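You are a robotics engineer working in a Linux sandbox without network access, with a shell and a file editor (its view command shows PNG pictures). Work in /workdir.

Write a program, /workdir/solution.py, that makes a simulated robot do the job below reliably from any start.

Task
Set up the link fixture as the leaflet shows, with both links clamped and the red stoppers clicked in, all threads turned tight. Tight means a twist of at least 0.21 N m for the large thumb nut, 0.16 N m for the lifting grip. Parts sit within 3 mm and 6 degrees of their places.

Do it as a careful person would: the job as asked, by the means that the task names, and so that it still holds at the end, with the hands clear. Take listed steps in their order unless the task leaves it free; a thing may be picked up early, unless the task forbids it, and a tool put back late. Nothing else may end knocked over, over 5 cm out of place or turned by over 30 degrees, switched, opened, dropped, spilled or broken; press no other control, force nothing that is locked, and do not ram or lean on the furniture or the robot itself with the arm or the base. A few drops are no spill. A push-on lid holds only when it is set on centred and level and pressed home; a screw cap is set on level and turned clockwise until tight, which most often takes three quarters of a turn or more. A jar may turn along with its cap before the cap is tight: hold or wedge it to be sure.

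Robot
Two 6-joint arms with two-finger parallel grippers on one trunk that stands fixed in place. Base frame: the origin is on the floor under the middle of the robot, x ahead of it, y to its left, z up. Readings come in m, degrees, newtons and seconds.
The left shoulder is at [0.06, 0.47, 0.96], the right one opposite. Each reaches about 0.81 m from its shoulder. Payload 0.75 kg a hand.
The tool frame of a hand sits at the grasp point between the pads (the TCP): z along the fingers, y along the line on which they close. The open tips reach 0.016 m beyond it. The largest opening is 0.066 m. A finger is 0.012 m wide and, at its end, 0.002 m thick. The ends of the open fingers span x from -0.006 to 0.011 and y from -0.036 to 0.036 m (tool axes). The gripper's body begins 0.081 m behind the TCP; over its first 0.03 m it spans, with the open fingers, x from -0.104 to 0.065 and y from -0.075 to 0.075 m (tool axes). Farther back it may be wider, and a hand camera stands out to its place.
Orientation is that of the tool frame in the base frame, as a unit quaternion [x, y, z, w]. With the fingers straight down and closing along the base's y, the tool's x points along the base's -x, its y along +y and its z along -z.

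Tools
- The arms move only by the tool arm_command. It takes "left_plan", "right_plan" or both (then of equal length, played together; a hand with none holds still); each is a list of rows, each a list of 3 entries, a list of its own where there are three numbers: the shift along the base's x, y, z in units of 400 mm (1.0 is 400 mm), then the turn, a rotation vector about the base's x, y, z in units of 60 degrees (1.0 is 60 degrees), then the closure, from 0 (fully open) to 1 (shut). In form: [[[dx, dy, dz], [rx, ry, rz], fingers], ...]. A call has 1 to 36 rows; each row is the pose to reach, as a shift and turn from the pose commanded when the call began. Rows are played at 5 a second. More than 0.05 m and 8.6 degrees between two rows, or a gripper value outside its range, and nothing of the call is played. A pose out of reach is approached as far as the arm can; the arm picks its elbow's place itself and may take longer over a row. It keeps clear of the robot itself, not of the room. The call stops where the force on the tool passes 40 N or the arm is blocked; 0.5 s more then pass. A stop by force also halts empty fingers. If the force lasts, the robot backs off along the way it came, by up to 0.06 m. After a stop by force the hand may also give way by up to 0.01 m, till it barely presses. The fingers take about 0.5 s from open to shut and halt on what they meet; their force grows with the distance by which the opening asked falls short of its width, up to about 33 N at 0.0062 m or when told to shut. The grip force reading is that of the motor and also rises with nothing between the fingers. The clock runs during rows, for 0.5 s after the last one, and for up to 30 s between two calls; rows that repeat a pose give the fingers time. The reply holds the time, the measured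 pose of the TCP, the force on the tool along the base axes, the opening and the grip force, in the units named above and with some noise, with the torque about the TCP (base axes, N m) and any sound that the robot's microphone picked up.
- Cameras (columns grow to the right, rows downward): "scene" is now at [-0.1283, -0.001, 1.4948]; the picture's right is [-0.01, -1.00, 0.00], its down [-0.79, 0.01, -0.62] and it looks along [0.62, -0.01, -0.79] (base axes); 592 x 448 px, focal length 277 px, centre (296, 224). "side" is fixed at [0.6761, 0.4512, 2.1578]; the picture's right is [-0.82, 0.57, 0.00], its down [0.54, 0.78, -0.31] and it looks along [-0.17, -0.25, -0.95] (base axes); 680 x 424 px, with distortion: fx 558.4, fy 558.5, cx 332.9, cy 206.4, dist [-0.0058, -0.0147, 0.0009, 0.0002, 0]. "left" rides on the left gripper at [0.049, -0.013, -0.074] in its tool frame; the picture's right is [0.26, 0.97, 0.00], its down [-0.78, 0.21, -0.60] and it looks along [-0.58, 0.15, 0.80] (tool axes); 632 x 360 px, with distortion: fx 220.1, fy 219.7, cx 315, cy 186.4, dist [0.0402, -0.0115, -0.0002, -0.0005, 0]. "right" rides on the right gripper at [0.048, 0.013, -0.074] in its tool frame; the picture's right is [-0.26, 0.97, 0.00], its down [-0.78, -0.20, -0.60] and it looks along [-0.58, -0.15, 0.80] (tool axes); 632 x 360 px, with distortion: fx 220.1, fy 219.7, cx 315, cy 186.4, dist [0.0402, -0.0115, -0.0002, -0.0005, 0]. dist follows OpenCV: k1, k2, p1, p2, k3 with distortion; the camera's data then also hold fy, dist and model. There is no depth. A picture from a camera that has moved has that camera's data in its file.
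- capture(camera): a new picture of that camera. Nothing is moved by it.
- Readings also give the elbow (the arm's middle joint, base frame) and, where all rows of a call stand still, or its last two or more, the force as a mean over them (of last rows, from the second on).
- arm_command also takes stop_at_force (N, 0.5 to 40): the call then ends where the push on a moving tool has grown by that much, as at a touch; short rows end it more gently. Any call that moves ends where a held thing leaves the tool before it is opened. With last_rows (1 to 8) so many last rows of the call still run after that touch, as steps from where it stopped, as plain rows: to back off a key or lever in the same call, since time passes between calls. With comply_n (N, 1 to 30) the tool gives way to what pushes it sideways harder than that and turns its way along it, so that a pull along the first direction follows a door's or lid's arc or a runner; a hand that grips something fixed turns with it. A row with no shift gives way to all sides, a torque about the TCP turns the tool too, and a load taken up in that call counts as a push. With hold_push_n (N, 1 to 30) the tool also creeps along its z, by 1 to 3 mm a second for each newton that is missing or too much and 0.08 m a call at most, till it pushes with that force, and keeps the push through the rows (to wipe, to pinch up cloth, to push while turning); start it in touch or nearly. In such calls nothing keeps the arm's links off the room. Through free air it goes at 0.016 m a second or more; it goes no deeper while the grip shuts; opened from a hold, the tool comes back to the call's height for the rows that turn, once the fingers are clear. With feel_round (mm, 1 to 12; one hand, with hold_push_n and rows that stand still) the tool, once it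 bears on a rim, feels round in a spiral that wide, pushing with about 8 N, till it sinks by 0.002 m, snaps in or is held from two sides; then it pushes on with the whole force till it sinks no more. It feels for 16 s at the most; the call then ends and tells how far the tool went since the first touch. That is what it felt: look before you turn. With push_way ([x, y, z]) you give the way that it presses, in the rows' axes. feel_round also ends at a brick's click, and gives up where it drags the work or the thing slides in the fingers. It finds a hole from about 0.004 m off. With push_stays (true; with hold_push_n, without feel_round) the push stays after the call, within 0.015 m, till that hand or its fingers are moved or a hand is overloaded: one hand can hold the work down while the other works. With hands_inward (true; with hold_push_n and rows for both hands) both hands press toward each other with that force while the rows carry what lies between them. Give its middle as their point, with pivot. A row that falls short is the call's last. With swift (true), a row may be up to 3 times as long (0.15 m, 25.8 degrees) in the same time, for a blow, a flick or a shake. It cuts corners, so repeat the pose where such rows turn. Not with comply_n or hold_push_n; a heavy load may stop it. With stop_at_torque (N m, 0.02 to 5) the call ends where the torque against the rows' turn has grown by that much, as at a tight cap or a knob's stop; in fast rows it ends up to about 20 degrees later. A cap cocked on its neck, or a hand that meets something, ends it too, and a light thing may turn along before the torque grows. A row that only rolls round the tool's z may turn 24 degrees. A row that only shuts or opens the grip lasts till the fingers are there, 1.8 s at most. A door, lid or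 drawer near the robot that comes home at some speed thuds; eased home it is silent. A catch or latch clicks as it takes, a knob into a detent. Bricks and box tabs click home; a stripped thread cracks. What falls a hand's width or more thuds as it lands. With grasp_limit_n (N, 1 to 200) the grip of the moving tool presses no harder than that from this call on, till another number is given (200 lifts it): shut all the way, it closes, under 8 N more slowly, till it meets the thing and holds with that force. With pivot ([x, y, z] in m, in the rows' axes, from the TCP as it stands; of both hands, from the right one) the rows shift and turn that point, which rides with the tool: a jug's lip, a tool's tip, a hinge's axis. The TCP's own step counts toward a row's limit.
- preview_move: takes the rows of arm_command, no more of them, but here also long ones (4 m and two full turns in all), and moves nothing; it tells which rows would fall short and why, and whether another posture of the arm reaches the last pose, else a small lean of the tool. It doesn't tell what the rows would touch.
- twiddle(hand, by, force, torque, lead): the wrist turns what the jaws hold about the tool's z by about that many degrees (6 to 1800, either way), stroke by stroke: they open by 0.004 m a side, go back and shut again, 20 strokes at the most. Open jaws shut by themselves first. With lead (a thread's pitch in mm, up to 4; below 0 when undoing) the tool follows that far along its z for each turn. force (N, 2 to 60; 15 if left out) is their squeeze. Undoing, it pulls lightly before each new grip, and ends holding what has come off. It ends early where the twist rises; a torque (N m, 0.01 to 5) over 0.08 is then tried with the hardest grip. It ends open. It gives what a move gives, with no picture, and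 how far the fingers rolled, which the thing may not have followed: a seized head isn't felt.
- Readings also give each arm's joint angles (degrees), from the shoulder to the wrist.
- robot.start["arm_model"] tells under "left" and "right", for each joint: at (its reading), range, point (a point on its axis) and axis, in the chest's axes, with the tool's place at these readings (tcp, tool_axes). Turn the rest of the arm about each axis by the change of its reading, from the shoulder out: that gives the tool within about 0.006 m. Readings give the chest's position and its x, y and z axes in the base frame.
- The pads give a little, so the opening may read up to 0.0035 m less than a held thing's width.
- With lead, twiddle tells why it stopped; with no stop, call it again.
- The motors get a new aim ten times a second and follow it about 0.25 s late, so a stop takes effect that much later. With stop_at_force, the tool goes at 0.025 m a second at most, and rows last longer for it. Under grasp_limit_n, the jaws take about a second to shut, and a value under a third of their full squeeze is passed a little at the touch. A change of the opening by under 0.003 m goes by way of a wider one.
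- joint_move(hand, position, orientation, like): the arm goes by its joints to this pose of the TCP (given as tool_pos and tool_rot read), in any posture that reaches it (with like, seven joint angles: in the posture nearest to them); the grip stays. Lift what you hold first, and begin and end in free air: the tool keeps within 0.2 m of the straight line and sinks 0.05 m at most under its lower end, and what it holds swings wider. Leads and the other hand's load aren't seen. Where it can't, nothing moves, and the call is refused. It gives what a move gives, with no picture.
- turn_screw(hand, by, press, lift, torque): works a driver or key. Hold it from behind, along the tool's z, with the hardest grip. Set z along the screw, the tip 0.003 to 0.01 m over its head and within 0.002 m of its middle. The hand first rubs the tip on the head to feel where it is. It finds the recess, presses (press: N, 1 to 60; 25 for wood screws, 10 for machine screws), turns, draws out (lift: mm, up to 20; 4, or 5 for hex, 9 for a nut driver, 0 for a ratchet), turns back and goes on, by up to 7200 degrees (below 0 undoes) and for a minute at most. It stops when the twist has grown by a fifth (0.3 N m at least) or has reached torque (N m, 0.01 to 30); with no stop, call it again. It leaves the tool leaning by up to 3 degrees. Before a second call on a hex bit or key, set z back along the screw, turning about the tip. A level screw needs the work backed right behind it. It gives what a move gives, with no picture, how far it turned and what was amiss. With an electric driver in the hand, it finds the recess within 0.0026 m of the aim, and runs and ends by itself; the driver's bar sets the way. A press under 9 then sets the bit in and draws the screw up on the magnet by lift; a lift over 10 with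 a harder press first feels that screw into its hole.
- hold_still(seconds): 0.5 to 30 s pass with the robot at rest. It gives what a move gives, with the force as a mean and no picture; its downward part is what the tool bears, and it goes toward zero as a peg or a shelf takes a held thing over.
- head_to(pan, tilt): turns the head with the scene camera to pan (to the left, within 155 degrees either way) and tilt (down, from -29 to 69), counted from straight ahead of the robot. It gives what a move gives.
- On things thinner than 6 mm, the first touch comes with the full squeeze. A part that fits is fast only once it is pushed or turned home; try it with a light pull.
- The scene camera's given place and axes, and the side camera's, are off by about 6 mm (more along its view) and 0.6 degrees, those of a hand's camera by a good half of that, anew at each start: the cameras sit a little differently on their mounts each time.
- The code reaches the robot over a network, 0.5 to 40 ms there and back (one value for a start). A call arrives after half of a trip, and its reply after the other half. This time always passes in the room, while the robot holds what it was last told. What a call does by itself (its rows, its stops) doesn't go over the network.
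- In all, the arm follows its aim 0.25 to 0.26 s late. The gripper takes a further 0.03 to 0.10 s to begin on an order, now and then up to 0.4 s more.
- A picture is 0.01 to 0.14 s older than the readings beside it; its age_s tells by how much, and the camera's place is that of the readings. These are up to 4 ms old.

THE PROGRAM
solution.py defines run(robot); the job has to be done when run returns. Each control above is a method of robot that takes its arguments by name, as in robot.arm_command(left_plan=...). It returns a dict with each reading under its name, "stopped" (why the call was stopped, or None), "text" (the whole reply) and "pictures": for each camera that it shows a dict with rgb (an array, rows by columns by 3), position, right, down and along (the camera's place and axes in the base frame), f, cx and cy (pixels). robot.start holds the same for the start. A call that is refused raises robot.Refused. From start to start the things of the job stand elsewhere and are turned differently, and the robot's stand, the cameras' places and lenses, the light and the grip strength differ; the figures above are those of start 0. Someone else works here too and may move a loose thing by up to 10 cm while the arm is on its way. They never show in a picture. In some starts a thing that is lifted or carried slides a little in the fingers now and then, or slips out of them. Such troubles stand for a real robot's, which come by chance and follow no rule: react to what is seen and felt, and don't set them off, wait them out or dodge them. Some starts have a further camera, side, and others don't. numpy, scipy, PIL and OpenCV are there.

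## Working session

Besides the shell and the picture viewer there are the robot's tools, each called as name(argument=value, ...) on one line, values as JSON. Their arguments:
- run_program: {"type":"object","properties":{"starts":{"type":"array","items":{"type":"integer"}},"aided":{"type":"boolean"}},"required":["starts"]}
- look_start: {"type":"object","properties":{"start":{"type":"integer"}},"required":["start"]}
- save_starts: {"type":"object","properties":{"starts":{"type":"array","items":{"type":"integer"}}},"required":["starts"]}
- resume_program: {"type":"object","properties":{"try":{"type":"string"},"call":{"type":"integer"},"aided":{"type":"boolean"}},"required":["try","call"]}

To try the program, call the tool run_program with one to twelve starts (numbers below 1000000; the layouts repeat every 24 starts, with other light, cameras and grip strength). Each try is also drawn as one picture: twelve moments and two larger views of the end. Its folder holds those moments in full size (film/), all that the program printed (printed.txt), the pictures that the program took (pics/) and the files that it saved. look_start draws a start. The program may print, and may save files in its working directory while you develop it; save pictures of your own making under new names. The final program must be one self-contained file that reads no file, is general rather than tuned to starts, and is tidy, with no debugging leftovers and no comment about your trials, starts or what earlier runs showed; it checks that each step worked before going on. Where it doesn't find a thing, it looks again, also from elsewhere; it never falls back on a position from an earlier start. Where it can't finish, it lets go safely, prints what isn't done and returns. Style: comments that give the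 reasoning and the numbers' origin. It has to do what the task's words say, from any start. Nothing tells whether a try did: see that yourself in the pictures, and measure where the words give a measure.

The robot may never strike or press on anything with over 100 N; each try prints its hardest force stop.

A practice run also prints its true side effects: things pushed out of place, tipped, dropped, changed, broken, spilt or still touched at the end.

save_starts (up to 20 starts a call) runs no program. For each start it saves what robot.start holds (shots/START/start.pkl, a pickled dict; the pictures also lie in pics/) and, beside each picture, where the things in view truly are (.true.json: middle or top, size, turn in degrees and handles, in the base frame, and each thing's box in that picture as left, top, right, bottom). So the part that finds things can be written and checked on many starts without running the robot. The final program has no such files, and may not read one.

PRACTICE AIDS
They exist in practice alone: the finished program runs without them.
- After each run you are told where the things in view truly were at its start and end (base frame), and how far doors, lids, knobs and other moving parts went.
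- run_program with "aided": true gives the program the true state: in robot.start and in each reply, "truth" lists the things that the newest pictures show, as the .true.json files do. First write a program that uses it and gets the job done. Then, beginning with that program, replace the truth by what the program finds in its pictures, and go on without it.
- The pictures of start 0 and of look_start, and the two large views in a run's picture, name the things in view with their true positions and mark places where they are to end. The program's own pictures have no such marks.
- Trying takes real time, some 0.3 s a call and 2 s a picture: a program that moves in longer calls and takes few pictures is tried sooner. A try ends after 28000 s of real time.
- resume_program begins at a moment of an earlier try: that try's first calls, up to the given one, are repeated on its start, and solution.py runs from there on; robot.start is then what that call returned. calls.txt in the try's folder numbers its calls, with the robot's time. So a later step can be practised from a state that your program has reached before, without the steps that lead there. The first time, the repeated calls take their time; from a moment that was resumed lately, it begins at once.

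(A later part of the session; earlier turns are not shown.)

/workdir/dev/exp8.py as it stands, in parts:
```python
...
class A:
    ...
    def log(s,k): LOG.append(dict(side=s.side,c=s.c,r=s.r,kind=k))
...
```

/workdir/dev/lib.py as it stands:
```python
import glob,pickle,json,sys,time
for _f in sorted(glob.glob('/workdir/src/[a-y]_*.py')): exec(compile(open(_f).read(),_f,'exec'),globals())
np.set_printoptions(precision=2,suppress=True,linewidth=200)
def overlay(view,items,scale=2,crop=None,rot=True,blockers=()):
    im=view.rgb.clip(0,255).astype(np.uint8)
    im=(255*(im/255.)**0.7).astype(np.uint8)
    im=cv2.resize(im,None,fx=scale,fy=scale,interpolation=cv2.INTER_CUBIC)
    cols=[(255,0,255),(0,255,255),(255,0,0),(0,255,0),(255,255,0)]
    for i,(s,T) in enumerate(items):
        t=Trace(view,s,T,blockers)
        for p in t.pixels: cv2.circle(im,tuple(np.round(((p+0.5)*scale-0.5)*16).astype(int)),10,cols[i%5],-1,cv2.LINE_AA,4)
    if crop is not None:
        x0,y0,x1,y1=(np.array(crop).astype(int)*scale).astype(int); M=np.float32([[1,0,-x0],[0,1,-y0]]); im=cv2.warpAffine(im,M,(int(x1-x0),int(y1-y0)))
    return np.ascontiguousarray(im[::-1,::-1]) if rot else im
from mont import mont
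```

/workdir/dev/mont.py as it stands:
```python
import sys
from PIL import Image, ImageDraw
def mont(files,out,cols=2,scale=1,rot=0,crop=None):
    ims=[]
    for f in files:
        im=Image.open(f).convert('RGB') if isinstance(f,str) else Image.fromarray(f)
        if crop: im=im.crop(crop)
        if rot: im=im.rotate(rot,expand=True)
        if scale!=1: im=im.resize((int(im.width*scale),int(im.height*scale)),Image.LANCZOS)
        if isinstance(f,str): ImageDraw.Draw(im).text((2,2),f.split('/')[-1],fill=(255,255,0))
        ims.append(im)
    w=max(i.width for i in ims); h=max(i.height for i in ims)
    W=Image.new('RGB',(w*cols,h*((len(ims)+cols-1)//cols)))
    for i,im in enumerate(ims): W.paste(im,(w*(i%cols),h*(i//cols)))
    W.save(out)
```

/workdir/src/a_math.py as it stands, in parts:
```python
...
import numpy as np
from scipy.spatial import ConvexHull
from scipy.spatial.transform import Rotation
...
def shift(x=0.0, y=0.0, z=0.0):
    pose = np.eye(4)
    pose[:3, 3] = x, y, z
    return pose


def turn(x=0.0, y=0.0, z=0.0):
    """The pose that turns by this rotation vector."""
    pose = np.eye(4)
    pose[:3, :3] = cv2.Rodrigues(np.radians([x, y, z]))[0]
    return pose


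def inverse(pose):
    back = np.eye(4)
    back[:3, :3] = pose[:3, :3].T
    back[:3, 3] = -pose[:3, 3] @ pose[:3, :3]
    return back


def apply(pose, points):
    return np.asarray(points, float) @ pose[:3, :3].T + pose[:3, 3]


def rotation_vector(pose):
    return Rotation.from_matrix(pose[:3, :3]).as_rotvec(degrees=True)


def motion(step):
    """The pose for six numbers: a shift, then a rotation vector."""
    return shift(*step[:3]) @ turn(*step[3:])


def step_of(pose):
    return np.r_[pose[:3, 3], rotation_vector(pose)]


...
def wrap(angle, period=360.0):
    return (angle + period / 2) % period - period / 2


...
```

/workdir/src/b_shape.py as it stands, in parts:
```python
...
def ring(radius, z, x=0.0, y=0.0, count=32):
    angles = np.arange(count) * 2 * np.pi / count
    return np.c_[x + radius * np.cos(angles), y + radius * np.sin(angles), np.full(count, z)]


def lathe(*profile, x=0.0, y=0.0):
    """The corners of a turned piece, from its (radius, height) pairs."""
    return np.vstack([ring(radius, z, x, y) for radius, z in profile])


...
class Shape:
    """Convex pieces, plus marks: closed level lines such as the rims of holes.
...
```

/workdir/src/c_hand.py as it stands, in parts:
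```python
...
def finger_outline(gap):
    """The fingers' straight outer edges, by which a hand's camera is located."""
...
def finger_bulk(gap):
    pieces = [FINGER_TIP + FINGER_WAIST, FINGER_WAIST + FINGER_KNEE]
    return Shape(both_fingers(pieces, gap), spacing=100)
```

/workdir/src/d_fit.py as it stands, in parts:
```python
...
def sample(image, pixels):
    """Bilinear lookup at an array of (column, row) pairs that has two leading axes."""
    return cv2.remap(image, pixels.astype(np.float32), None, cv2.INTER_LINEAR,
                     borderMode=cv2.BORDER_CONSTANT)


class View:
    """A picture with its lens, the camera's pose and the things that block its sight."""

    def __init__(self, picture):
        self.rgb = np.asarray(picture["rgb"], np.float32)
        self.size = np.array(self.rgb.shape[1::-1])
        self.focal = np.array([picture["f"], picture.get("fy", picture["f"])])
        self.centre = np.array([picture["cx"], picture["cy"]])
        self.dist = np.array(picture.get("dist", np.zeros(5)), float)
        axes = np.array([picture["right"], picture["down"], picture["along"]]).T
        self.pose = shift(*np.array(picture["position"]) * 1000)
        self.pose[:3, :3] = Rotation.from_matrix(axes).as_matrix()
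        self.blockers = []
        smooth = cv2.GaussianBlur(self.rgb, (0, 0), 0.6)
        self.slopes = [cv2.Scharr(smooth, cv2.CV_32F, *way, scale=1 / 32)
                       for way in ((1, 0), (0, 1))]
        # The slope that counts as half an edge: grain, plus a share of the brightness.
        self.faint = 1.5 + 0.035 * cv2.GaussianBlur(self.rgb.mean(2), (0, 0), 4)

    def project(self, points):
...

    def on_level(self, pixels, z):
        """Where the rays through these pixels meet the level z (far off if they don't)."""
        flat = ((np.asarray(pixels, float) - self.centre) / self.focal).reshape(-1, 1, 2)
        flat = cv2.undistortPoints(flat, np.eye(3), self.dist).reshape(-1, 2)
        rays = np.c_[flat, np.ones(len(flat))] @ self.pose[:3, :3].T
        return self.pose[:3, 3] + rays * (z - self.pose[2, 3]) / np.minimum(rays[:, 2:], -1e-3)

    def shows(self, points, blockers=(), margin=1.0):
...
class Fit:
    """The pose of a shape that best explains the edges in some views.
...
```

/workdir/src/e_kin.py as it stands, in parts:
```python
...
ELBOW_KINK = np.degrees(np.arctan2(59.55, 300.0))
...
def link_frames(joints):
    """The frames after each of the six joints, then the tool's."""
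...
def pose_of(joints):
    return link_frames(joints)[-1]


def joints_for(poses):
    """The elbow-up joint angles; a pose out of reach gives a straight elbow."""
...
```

View /workdir/pics/a.png

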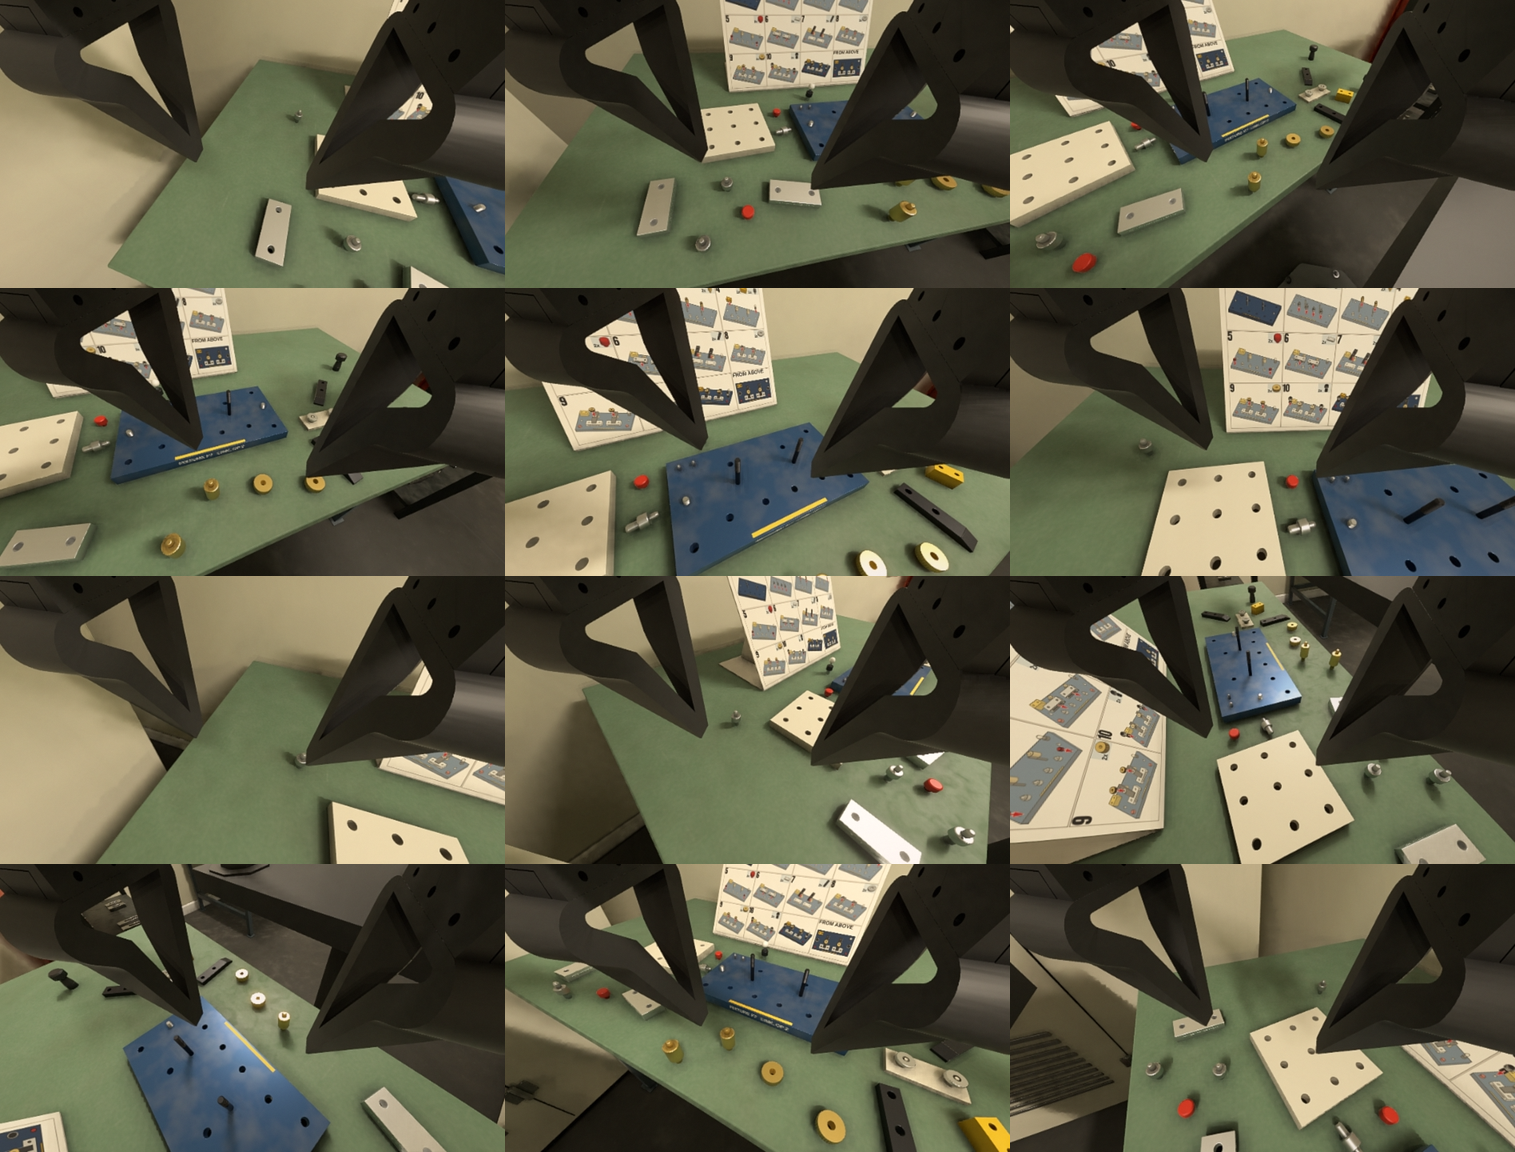

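```bash
cd /workdir/src; cat > c_parts.py <<'E'
# ----------------------------------------------------------------------------
# The fixture and its parts. Sizes were measured by fitting these shapes to
# close-up pictures; a part's frame lies under its middle when it stands upright.
# ----------------------------------------------------------------------------

TABLE = 740.0
PLATE_SIZE = (160.0, 296.0, 20.0)
PIN_HOLES = [(-43, -25), (-43, 25), (-43, -79), (-43, 79)]
POST_HOLES = [(38, -52), (38, 52)]
STOPPER_HOLES = [(-58, -127), (-58, 127)]
BALL_HOLE = (58, -122)
TALL_STUDS = [(0, -52), (0, 52)]
SHORT_STUDS = [(0, -127), (0, 127)]
DOWELS = [(58, 107), (58, 129)]


def drum(radius, bottom, top):
    return lathe((radius, bottom), (radius, top))


PLATE = Shape(
    [box(*PLATE_SIZE[:2], -PLATE_SIZE[2], 0)]
    + [lathe((3.6, -1), (3.6, 57.5), (2.4, 60), x=x, y=y) for x, y in TALL_STUDS]
    + [lathe((4, -1), (4, 9), (2.8, 11.4), x=x, y=y) for x, y in SHORT_STUDS]
    + [lathe((3.1, -1), (3.1, 6.5), (1.9, 10.3), x=x, y=y) for x, y in DOWELS],
    [ring(5, 0, x, y, 24) for x, y in [*PIN_HOLES, *POST_HOLES, *STOPPER_HOLES, BALL_HOLE]]
    + [np.array([(-77.5, -60, 0.2), (-72.4, -60, 0.2), (-72.4, 60, 0.2), (-77.5, 60, 0.2)])],
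    spacing=2.5)

SHANK = lathe((4, 0), (4.9, 1.8), (4.9, 15))
BALL = lathe(*[(8.1 * np.cos(angle), 42.9 + 8.1 * np.sin(angle))
               for angle in np.radians(np.arange(-78.75, 90, 11.25))])
WEDGE = [(x, y, z) for y in (-12, 12)
         for x, z in ((49.8, 0), (49.8, 12), (-34, 12), (-52.3, 4.5), (-52.3, 0))]

SHAPES = {
    "pin": Shape([SHANK, drum(9, 14.2, 25.5), lathe((4, 25), (4, 33.6), (2.6, 37))]),
    "post": Shape([SHANK, drum(10, 14, 41.6), lathe((4, 41), (4, 48), (2.7, 51))]),
    "ball": Shape([SHANK, drum(9, 14.3, 26.2), drum(2.8, 25, 40), BALL]),
    "stopper": Shape([lathe((3.2, 0), (4.5, 1.7), (4.5, 10)), drum(9, 9.2, 18.9)]),
    "block": Shape([box(40, 25, 0, 25)], [ring(3.4, 25, x) for x in (-11, 11)]),
    "link": Shape([box(80, 36.4, 0, 16)], [ring(4.6, 16, x) for x in (-27, 27)]),
    "strap": Shape([WEDGE], [ring(4.5, 12, x) for x in (0, 38)]),
    "washer": Shape([drum(11.5, 0, 5)], [ring(4.5, 5)]),
    "nut": Shape([drum(15, 5, 16), drum(9, 0, 6)], [ring(4.3, 16)]),
    "grip": Shape([lathe((14, 32.8), (14, 43.3), (11.4, 46.5)), drum(9.4, 1, 34), drum(10, 0, 10.6)]),
}


E
cat > f_arm.py <<'E'
# ----------------------------------------------------------------------------
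# One arm: its reading errors, its friction, its camera and its moves.
# ----------------------------------------------------------------------------

REACH = 597.0  # shoulder to wrist; 9 mm short of a straight elbow, where control is lost


class Stopped(Exception):
    """The robot ended a move early."""


def read_pose(reading, side):
    pose = shift(*np.array(reading[side + "_tool_pos"]) * 1000)
    pose[:3, :3] = Rotation.from_quat(reading[side + "_tool_rot"]).as_matrix()
    return pose


def trailing(joints):
    """How far each joint rests from its command: after turning up, and after turning down.

    Measured over the workspace; it grows with the levers of upper arm, forearm and hand.
    """
    frames = link_frames(joints)
    upper, fore, hand = (frames[k][:3, 2] @ frames[0][:3, 0] for k in (1, 2, 6))
    return np.array([
        [-0.18, 0.33 * upper - 0.03, -0.08, -0.21, 0.14 * hand - 0.28, -0.25],
        [0.18, 1.37 * upper + 1.73 * fore + 0.35 * hand, 0.89 * fore + 0.36 * hand, 0.21,
         0.14 * hand + 0.16, 0.25]])


class Arm:
    """Poses given to and taken from an arm are true ones, as far as it is calibrated."""

    # How large the unknown errors may be: six joint zeros, the flex of shoulder and elbow,
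    # the shoulder's pose and the fingers' pose on the wrist.
    ERROR_SIZES = np.array([1, 0.7, 0.7, 3, 3, 3, 0.5, 0.5,
                            8, 8, 5, 0.2, 0.2, 0.5, 1, 1, 1.5, 0.4, 0.4, 0.4])
    GIVE = np.array([0.35, 0.19, 0.18, 1.2, 0.35, 1.2])  # degrees per N m, from pressing a table

    def __init__(self, robot, side):
        self.robot, self.side = robot, side
        self.outward = 1 if side == "left" else -1
        self.base = shift(60, 470 * self.outward, 960)
        self.errors = np.zeros(len(self.ERROR_SIZES))
        self.sightings = []
        self.drift = np.zeros((2, 6))  # what this arm adds to trailing()
        self.ways = np.zeros(6)  # each joint's last direction, from -1 to 1
        self.closure = 0.0
        self.command = None
        self.take(robot.start)
        self.mount = inverse(read_pose(robot.start, side)) @ View(robot.start["pictures"][side]).pose
        self.read_mount = self.mount

    def take(self, reading):
        self.reading = reading
        self.joints = joints_for(inverse(self.base) @ read_pose(reading, self.side))
        self.gap = reading[self.side + "_finger_gap"] * 1000
        self.force = np.array(reading.get(self.side + "_mean force") or reading[self.side + "_force"])

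    @property
    def pose(self):
        return self.true_pose(self.joints)

    @staticmethod
    def bend(joints, errors):
        flex = np.zeros(np.shape(joints))
        flex[..., 1] = errors[6] * np.sin(np.radians(joints[..., 1] + ELBOW_KINK))
        flex[..., 2] = errors[7] * np.sin(np.radians(joints[..., 1] + joints[..., 2] + joints[..., 4]))
        return errors[:6] + flex

    def true_pose(self, joints, errors=None):
        errors = self.errors if errors is None else errors
        return (self.base @ motion(errors[8:14]) @ pose_of(joints + self.bend(joints, errors))
                @ motion(errors[14:]))

    def joints_to(self, poses):
        bent = joints_for(inverse(self.base @ motion(self.errors[8:14])) @ poses
                          @ inverse(motion(self.errors[14:])))
        return bent - self.bend(bent - self.errors[:6], self.errors)

    def calibrate(self):
        """Fit the errors to the sightings: read joints, each with the pose seen from the plate."""
        joints, seen = (np.array(column) for column in zip(*self.sightings))

        def misfit(errors):
            poses = self.true_pose(joints, errors)
            turns = Rotation.from_matrix(seen[:, :3, :3] @ poses[:, :3, :3].transpose(0, 2, 1))
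            # A plate fit is good to about 0.4 mm and 0.1 degrees; a wrong one counts less.
            misses = np.c_[(seen - poses)[:, :3, 3] / 0.4, turns.as_rotvec(degrees=True) / 0.1]
            damping = (1 + np.mean(misses ** 2, axis=1, keepdims=True) / 4) ** 0.35
            return np.r_[(misses / damping).ravel(), errors / self.ERROR_SIZES]

        self.errors = least_squares(misfit, self.errors, x_scale=self.ERROR_SIZES, max_nfev=30).x

    def view_of(self, picture):
        view = View(picture)
        view.arm, view.fingers = self, finger_bulk(self.gap)
        view.joints = joints_for(inverse(self.base) @ view.pose @ inverse(self.read_mount))
        self.aim_view(view)
        return view

    def aim_view(self, view):
        view.tool = self.true_pose(view.joints)
        view.pose = view.tool @ self.mount
        view.blockers = [(view.fingers, view.tool)]

    def look(self):
        return self.view_of(self.robot.capture(camera=self.side)["pictures"][self.side])

    def find_mount(self, views):
        """The camera sits some millimetres off its given place: the open fingers tell where."""
        for view in views:
            view.pose, view.blockers = self.read_mount, []
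        fits = [Fit(finger_outline(self.gap), views, np.eye(4), shift(*self.read_mount[:3, 3]),
                    (4, 4, 4, 0.3, 0.1, 0.3), start=shift(*start),
                    reaches=(12, 8, 6, 4, 3, 2, 1, 1))
                for start in ((0, 0, -4), (0, 3, 0), (0, -3, 0), (0, 0, 5))]
        self.mount = inverse(max(fits, key=lambda fit: fit.seen).pose) @ self.read_mount
        for view in views:
            self.aim_view(view)


E
sed -i 's/^from scipy.spatial import ConvexHull/from scipy.optimize import least_squares\nfrom scipy.spatial import ConvexHull/' a_math.py
python - <<'E'
s=open('/workdir/src/d_fit.py').read()
s=s.replace('''    def on_level(self, pixels, z):
        """Where the rays through these pixels meet the level z (far off if they don't)."""
        flat = ((np.asarray(pixels, float) - self.centre) / self.focal).reshape(-1, 1, 2)
        flat = cv2.undistortPoints(flat, np.eye(3), self.dist).reshape(-1, 2)
        rays = np.c_[flat, np.ones(len(flat))] @ self.pose[:3, :3].T
        return self.pose[:3, 3] + rays * (z - self.pose[2, 3]) / np.minimum(rays[:, 2:], -1e-3)
''','''    def rays(self, pixels):
        """The lines of sight through these pixels, in the camera's axes."""
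        flat = ((np.asarray(pixels, float) - self.centre) / self.focal).reshape(-1, 1, 2)
        flat = cv2.undistortPoints(flat, np.eye(3), self.dist).reshape(-1, 2)
        return np.c_[flat, np.ones(len(flat))]

    def covered(self, things, grow=0):
        """The mask of the pixels that these (shape, pose) pairs cover."""
        mask = np.zeros(self.rgb.shape[:2], np.uint8)
        for shape, pose in things:
            for piece in shape.pieces:
                corners = self.project(apply(pose, piece)).clip(-2e4, 2e4)
                cv2.fillConvexPoly(mask, cv2.convexHull(np.int32(corners * 16)), 1, shift=4)
        return cv2.dilate(mask, np.ones((2 * grow + 1,) * 2)) > 0
''')
s=s.replace('''class View:''','''def on_level(camera, rays, z):
    """Where these rays of a camera meet the level z (far off if they don't)."""
    rays = rays @ camera[:3, :3].T
    return camera[:3, 3] + rays * (z - camera[2, 3]) / np.minimum(rays[:, 2:], -1e-3)


class View:''')
s=s.replace('''        # The slope that counts''','''        logs = np.log(cv2.GaussianBlur(self.rgb, (0, 0), 0.8) + 4)
        # Brightness, then red and blue against green: shade changes the first alone.
        self.tones = np.dstack([logs[..., 1], logs[..., 0] - logs[..., 1],
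                                logs[..., 2] - logs[..., 1]])
        # The slope that counts''')
open('/workdir/src/d_fit.py','w').write(s)
E
cat > g_plate.py <<'E'
# ----------------------------------------------------------------------------
# Finding the plate. It is the yardstick against which both arms are calibrated.
# ----------------------------------------------------------------------------

def pixel_grid(view, stride):
    return np.mgrid[:view.size[0]:stride, :view.size[1]:stride].reshape(2, -1).T


def blue_and_green(view):
    """The plate's and the table's pixels, by rules wide enough for any colour cast."""
    light, red, blue = np.moveaxis(view.tones, -1, 0)
    return (blue - red > 0.3) & (blue > -0.05), (blue < -0.08) & (red < -0.06) & (light > 3.9)


def spot_plate(view):
    """The plate's rough pose from the largest blue patch on the table, or None."""
    count, labels = cv2.connectedComponents(np.uint8(blue_and_green(view)[0]))
    best, best_miss = None, 0.3
    for label in 1 + np.argsort(-np.bincount(labels.ravel(), minlength=count)[1:])[:6]:
        pixels = np.argwhere(labels == label)[:, ::-1]
        points = on_level(view.pose, view.rays(pixels), TABLE + PLATE_SIZE[2] / 2)
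        centre, sides, angle = cv2.minAreaRect(np.float32(points[:, :2]))
        miss = np.abs(np.log((np.sort(sides) + 1) / PLATE_SIZE[:2])).max()
        if miss < best_miss:
            yaw = wrap(angle + 90 * (sides[0] > sides[1]), 180)
            best, best_miss = shift(*centre, TABLE + PLATE_SIZE[2]) @ turn(z=yaw), miss
    return best


def align_by_colour(arm, views, plate):
    """A first calibration, good to a few pixels: blue must fall on the plate, green beside it."""
    clues = []
    for view in views:
        pixels = pixel_grid(view, 4)
        blue, green, fingers = (mask[pixels[:, 1], pixels[:, 0]] for mask in
                                (*blue_and_green(view), view.covered(view.blockers, 3)))
        rays = view.rays(pixels)
        near = np.linalg.norm(on_level(view.pose, rays, TABLE) - plate[:3, 3], axis=1) < 260
        used = (blue | green) & near & ~fingers
        clues.append((view.joints, rays[used], np.where(blue[used], 1, -1)))
    free = [3, 4, 5, 8, 9, 13]  # the wrist's zeros, and the plate's place as this arm sees it

    def misfit(values):
        arm.errors[free] = values
        misses = []
        for joints, rays, signs in clues:
            camera = inverse(plate) @ arm.true_pose(joints) @ arm.mount
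            points = on_level(camera, rays, -PLATE_SIZE[2] / 2)[:, :2]
            outside = np.max(np.abs(points) - np.array(PLATE_SIZE[:2]) / 2, axis=1) - 5
            misses.append(np.maximum(signs * outside, 0))
        return np.concatenate([*misses, values / arm.ERROR_SIZES[free]])

    arm.errors[free] = least_squares(misfit, arm.errors[free], loss="cauchy", f_scale=8,
                                     x_scale=arm.ERROR_SIZES[free], ftol=1e-3, max_nfev=30).x


def calibrate_on_plate(arm, views, plate):
    """Calibrate the arm from its views of the plate; tells how many of them showed it."""
    align_by_colour(arm, views, plate)
    for reaches in ((7, 5, 4, 3, 2, 1.4, 1, 0.8), (2, 1.4, 1, 0.8)):
        arm.sightings = []
        for view in views:
            arm.aim_view(view)
            fit = Fit(PLATE, [view], plate, view.pose, (4, 4, 4, 1, 1, 1), reaches=reaches)
            if fit.match > 0.45 and fit.share > 0.45:
                arm.sightings.append((view.joints, plate @ inverse(fit.pose) @ view.tool))
        if arm.sightings:
            arm.calibrate()
    for view in views:
        arm.aim_view(view)
    return len(arm.sightings)


E
cd ../dev; export OMP_NUM_THREADS=1 OPENBLAS_NUM_THREADS=1; cat > cal1.py <<'E'
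from lib import *
class R: pass
def load(s):
    run=f'/workdir/runs/008_start{s}'; r=R(); r.start=pickle.load(open(run+'/start.pkl','rb')); L=pickle.load(open(run+'/log.pkl','rb'))
    P=lambda c:[l['r']['pictures'][c] for l in L if l.get('cap')==c]
    plate=spot_plate(View(P('scene')[0])); arms=[Arm(r,x) for x in ('left','right')]; V=[]
    print(s,step_of(plate))
    for a in arms:
        t=time.time(); vs=[a.view_of(p) for p in P(a.side)]; a.find_mount(vs[:3]); n=calibrate_on_plate(a,vs,plate); V+=vs
        res=np.array([np.r_[(T-a.true_pose(j))[:3,3],rotation_vector(T@inverse(a.true_pose(j)))] for j,T in a.sightings])
        print(' ',n,a.errors,'\n      ',res.std(0),round(time.time()-t,1))
    return plate,arms,V
if __name__=='__main__':
    out={}
    for s in (3,6,8,12,14,20):
        plate,arms,V=load(s)
        out[s]=(plate,[(a.errors,a.mount) for a in arms])
    pickle.dump(out,open('cal1.pkl','wb'))
E
python cal1.py
```

```text
3 [553.53  80.63 760.     0.     0.    -0.08]
  7 [ 1.09  0.24 -0.38 -4.21 -1.72  1.31  0.04 -0.42 -4.99 12.98 -2.7  -0.36  0.13  0.27 -1.6   1.72 -0.21  0.05 -0.03  0.02] 
       [0.31 0.16 0.27 0.03 0.06 0.08] 1.4
  6 [ 0.53  0.18 -0.26 -1.91 -0.06 -1.3   0.03 -0.3   1.6  10.9  -1.53 -0.24 -0.16  0.13 -0.92 -0.24  0.72 -0.11 -0.09 -0.02] 
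       [0.25 0.42 0.42 0.11 0.11 0.11] 1.3
6 [565.27  24.78 760.     0.     0.    -0.79]
  5 [-0.12 -0.03 -0.47 -0.77 -2.26 -1.69 -0.12 -0.08  9.04  9.08 -5.48 -0.05  0.12 -0.03 -0.87  0.64  0.94  0.06 -0.18 -0.03] 
       [0.16 0.21 0.15 0.03 0.06 0.04] 1.3
  6 [-0.81  0.16 -0.25  0.07 -1.73 -1.63 -0.05 -0.19 -0.65 13.57 -3.2   0.04 -0.08 -0.2  -0.93 -0.58  1.05 -0.16 -0.03 -0.03] 
       [0.48 0.3  1.2  0.19 0.17 0.03] 1.3
8 [552.45 211.18 760.     0.     0.    -0.96]
  7 [ 0.02 -0.12 -0.12 -2.85  0.79  1.68  0.13 -0.09  9.37  0.75 -4.25 -0.11  0.02  0.    0.66  0.9  -0.    0.23  0.01  0.03] 
       [0.33 0.23 0.48 0.05 0.05 0.06] 1.3
  4 [  0.06   0.37   0.06  -3.23  -1.27  -1.5   -0.18   0.22 -11.03   0.37   0.44  -0.52  -0.23   0.02  -0.67   0.37   0.03  -0.12   0.02  -0.03] 
       [0.52 0.14 0.36 0.12 0.04 0.12] 1.1
12 [564.19  74.41 760.     0.     0.     0.03]
  8 [ 0.31  0.57 -0.37 -0.84 -2.35  2.72 -0.1  -0.02  6.15  6.03 -2.43 -0.13 -0.03  0.08  0.4  -0.45 -0.91 -0.02  0.01  0.05] 
       [0.22 0.34 0.42 0.04 0.09 0.03] 1.3
  6 [ 0.15 -0.62 -0.01 -0.12  0.79  2.6   0.01  0.11 19.21  2.85 -5.48 -0.03  0.33  0.04 -0.77  0.53  0.26 -0.1   0.23  0.05] 
       [0.26 0.22 0.49 0.09 0.06 0.04] 1.1
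14 [567.34  24.27 760.     0.     0.     0.21]
  6 [ 0.11 -0.08 -0.13  0.28 -0.66 -1.85 -0.06  0.06 12.91  0.98 -3.02 -0.08  0.29  0.03 -0.38  1.75  0.24  0.   -0.03 -0.03] 
       [0.22 0.21 0.19 0.05 0.05 0.03] 1.2
  6 [-0.11  0.04 -0.11  1.23  0.72  1.38 -0.04 -0.28 20.97  0.71 -4.27 -0.1  -0.15 -0.03 -0.33  0.55  0.89 -0.13 -0.01  0.02] 
       [0.12 0.2  0.37 0.03 0.08 0.07] 1.1
20 [545.98   7.93 760.     0.     0.     0.17]
  6 [  0.96   0.21   0.27  -2.66  -0.89  -0.12  -0.17  -0.16  -9.2  -11.65  -1.09  -0.03  -0.09   0.24  -0.4   -0.62   0.36   0.02  -0.07  -0.  ] 
       [0.14 0.23 0.1  0.03 0.05 0.1 ] 1.2
  7 [  0.08  -0.18   0.31  -0.36   1.65  -1.82   0.     0.11   3.74 -11.64  -4.13  -0.22  -0.11   0.02  -0.79  -0.92   0.1   -0.07   0.04  -0.03] 
       [0.29 0.15 0.28 0.08 0.06 0.11] 1.2
```

```bash
cd /workdir/dev; export OMP_NUM_THREADS=1 OPENBLAS_NUM_THREADS=1; cat > det0.py <<'E'
from lib import *
class R: pass
CAL=pickle.load(open('/workdir/dev/cal1.pkl','rb'))
def load(s):
    run=f'/workdir/runs/008_start{s}'; r=R(); r.start=pickle.load(open(run+'/start.pkl','rb')); L=pickle.load(open(run+'/log.pkl','rb'))
    P=lambda c:[l['r']['pictures'][c] for l in L if l.get('cap')==c]
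    plate=CAL[s][0]; arms=[Arm(r,x) for x in ('left','right')]; V=[]
    for a,(e,m) in zip(arms,CAL[s][1]):
        a.errors,a.mount=e,m; vs=[a.view_of(p) for p in P(a.side)]; V+=vs
        a.table=np.median(np.vstack([v.tones[blue_and_green(v)[1]&~v.covered(v.blockers,3)][::7] for v in vs]),0)
    return plate,arms,V,View(P('scene')[0])
if __name__=='__main__':
  ims=[]
  for s in map(int,sys.argv[1:]):
    plate,arms,V,sc=load(s); print([a.table for a in arms])
    print(np.array([np.median(v.tones[blue_and_green(v)[1]&~v.covered(v.blockers,3)],0) for v in V[:12]]).T)
    t=time.time(); X,Y=np.meshgrid(np.arange(840,260,-3.),np.arange(700,-520,-3.),indexing='ij'); Z=np.arange(741,792,6.)
    S=np.zeros((len(Z),*X.shape,5))
    for v in V:
        d=np.linalg.norm(v.tones[...,1:]-v.arm.table[1:],axis=-1); ok=~v.covered(v.blockers,3)
        im=np.float32(np.dstack([np.ones_like(d),np.clip((d-0.09)/0.07,0,1),v.rgb])*ok[...,None])
        for k,z in enumerate(Z):
            P=np.dstack([X,Y,np.full_like(X,z)]); r=P-v.pose[:3,3]; w=(-r[...,2]*100/np.sum(r*r,-1))**2
            S[k]+=sample(im,v.project(P))*w[...,None]
    O=S[...,1]/(S[...,0]+1e-9); print(time.time()-t)
    H=(O>0.75).sum(0); ims+=[np.uint8((S[2,...,2:]/(S[2,...,:1]+1e-9)).clip(0,255)),cv2.applyColorMap(np.uint8(H*28),cv2.COLORMAP_TURBO)[...,::-1].copy()]
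  mont(ims,'../pics/a.png',2,2)
E
python det0.py 3 6 8
```

```text
[array([ 4.96, -0.19, -0.22], dtype=float32), array([ 5.1 , -0.21, -0.22], dtype=float32)]
[[ 4.93  5.05  4.96  4.99  4.94  4.85  4.97  4.92  4.95  5.01  4.98  4.96]
 [-0.2  -0.19 -0.19 -0.19 -0.18 -0.19 -0.2  -0.19 -0.18 -0.18 -0.18 -0.2 ]
 [-0.23 -0.22 -0.23 -0.22 -0.21 -0.25 -0.24 -0.23 -0.21 -0.2  -0.22 -0.22]]
1.272383451461792
[array([ 4.81, -0.1 , -0.34], dtype=float32), array([ 5.08, -0.09, -0.29], dtype=float32)]
[[ 4.84  4.76  4.75  4.8   4.85  4.68  4.83  4.84  4.79  4.9   4.88  4.77]
 [-0.11 -0.1  -0.1  -0.1  -0.09 -0.1  -0.1  -0.1  -0.09 -0.1  -0.1  -0.11]
 [-0.34 -0.34 -0.34 -0.34 -0.33 -0.36 -0.35 -0.34 -0.32 -0.33 -0.34 -0.34]]
1.3507108688354492
[array([ 4.67, -0.14, -0.25], dtype=float32), array([ 4.93, -0.18, -0.23], dtype=float32)]
[[ 4.61  4.65  4.73  4.8   4.73  4.55  4.59  4.54  4.71  4.78  4.82  4.61]
 [-0.14 -0.14 -0.14 -0.14 -0.13 -0.13 -0.14 -0.13 -0.12 -0.12 -0.14 -0.14]
 [-0.25 -0.25 -0.24 -0.25 -0.24 -0.25 -0.26 -0.26 -0.22 -0.23 -0.24 -0.25]]
1.4002456665039062
```

View /workdir/pics/a.png

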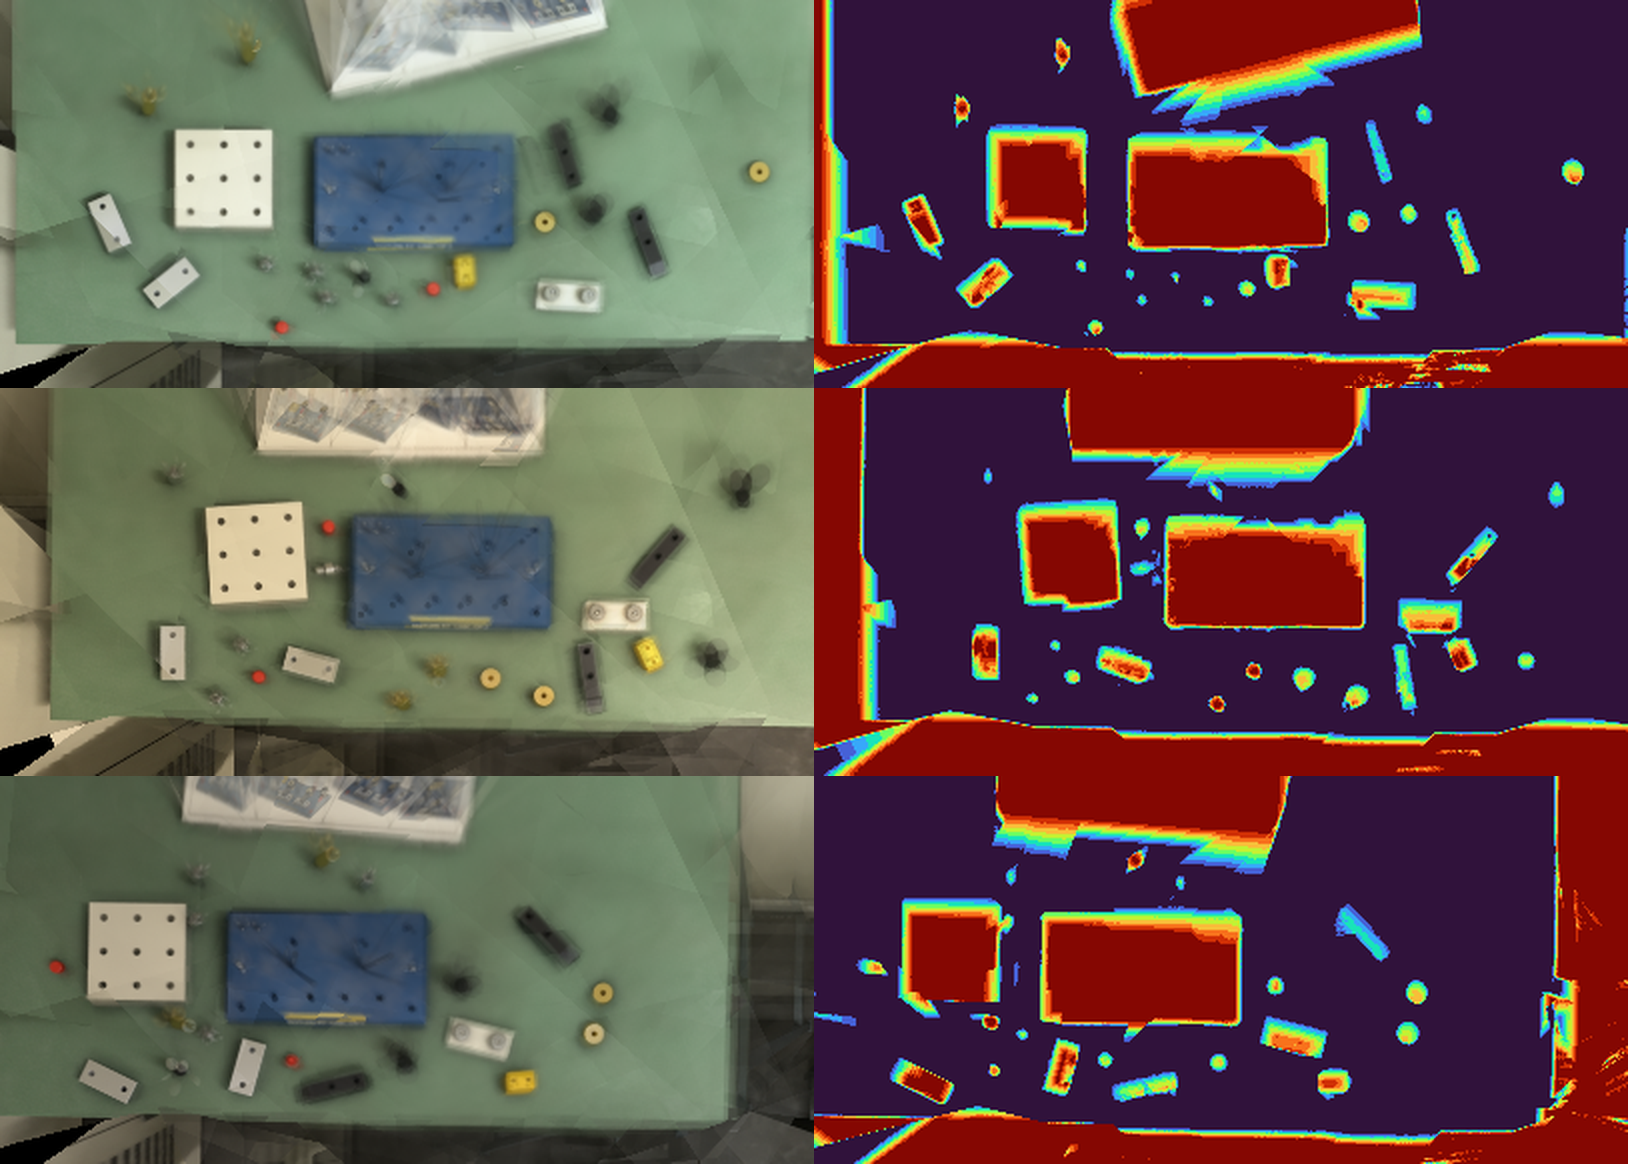

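```bash
cd /workdir/dev; export OMP_NUM_THREADS=1 OPENBLAS_NUM_THREADS=1; cat > det1.py <<'E'
from det0 import *
W=np.zeros((500,1000,3),np.uint8)+255
for s in (3,6,8,12):
    plate,arms,V,sc=load(s)
    for v in V:
        px=pixel_grid(v,2); P=on_level(v.pose,v.rays(px),750); k=(P[:,0]>350)&(P[:,0]<680)&(abs(P[:,1]-100)<450)&~v.covered(v.blockers,3)[px[:,1],px[:,0]]
        g=np.linalg.norm(v.slopes[0],axis=-1)+np.linalg.norm(v.slopes[1],axis=-1); k&=g[px[:,1],px[:,0]]<14
        t=v.tones[px[k,1],px[k,0]]-v.arm.table; c=v.rgb[px[k,1],px[k,0]]*0.85
        W[np.int32(200-t[:,2]*140).clip(0,499),np.int32(100+t[:,1]*200).clip(0,499)]=c
        n=(abs(t[:,2]-0.05)<0.35)&(t[:,1]<0.5)
        W[np.int32(150-t[n,0]*140).clip(0,499),np.int32(700+t[n,1]*600).clip(500,999)]=c[n]
for a in np.arange(-2,2.1,.5):
    cv2.putText(W,'%g'%a,(0,int(200-a*140)),0,.4,(0,0,0)); cv2.putText(W,'|%g'%a,(int(100+a*200),495),0,.4,(0,0,0)); cv2.putText(W,'%g'%a,(505,int(150-a*140)),0,.4,(0,0,0))
for a in np.arange(-2,5): cv2.putText(W,'|%g'%(a/10),(int(700+a*60),495),0,.4,(0,0,0))
mont([W],'../pics/a.png',1)
E
python det1.py
```

```text
(no output)
```

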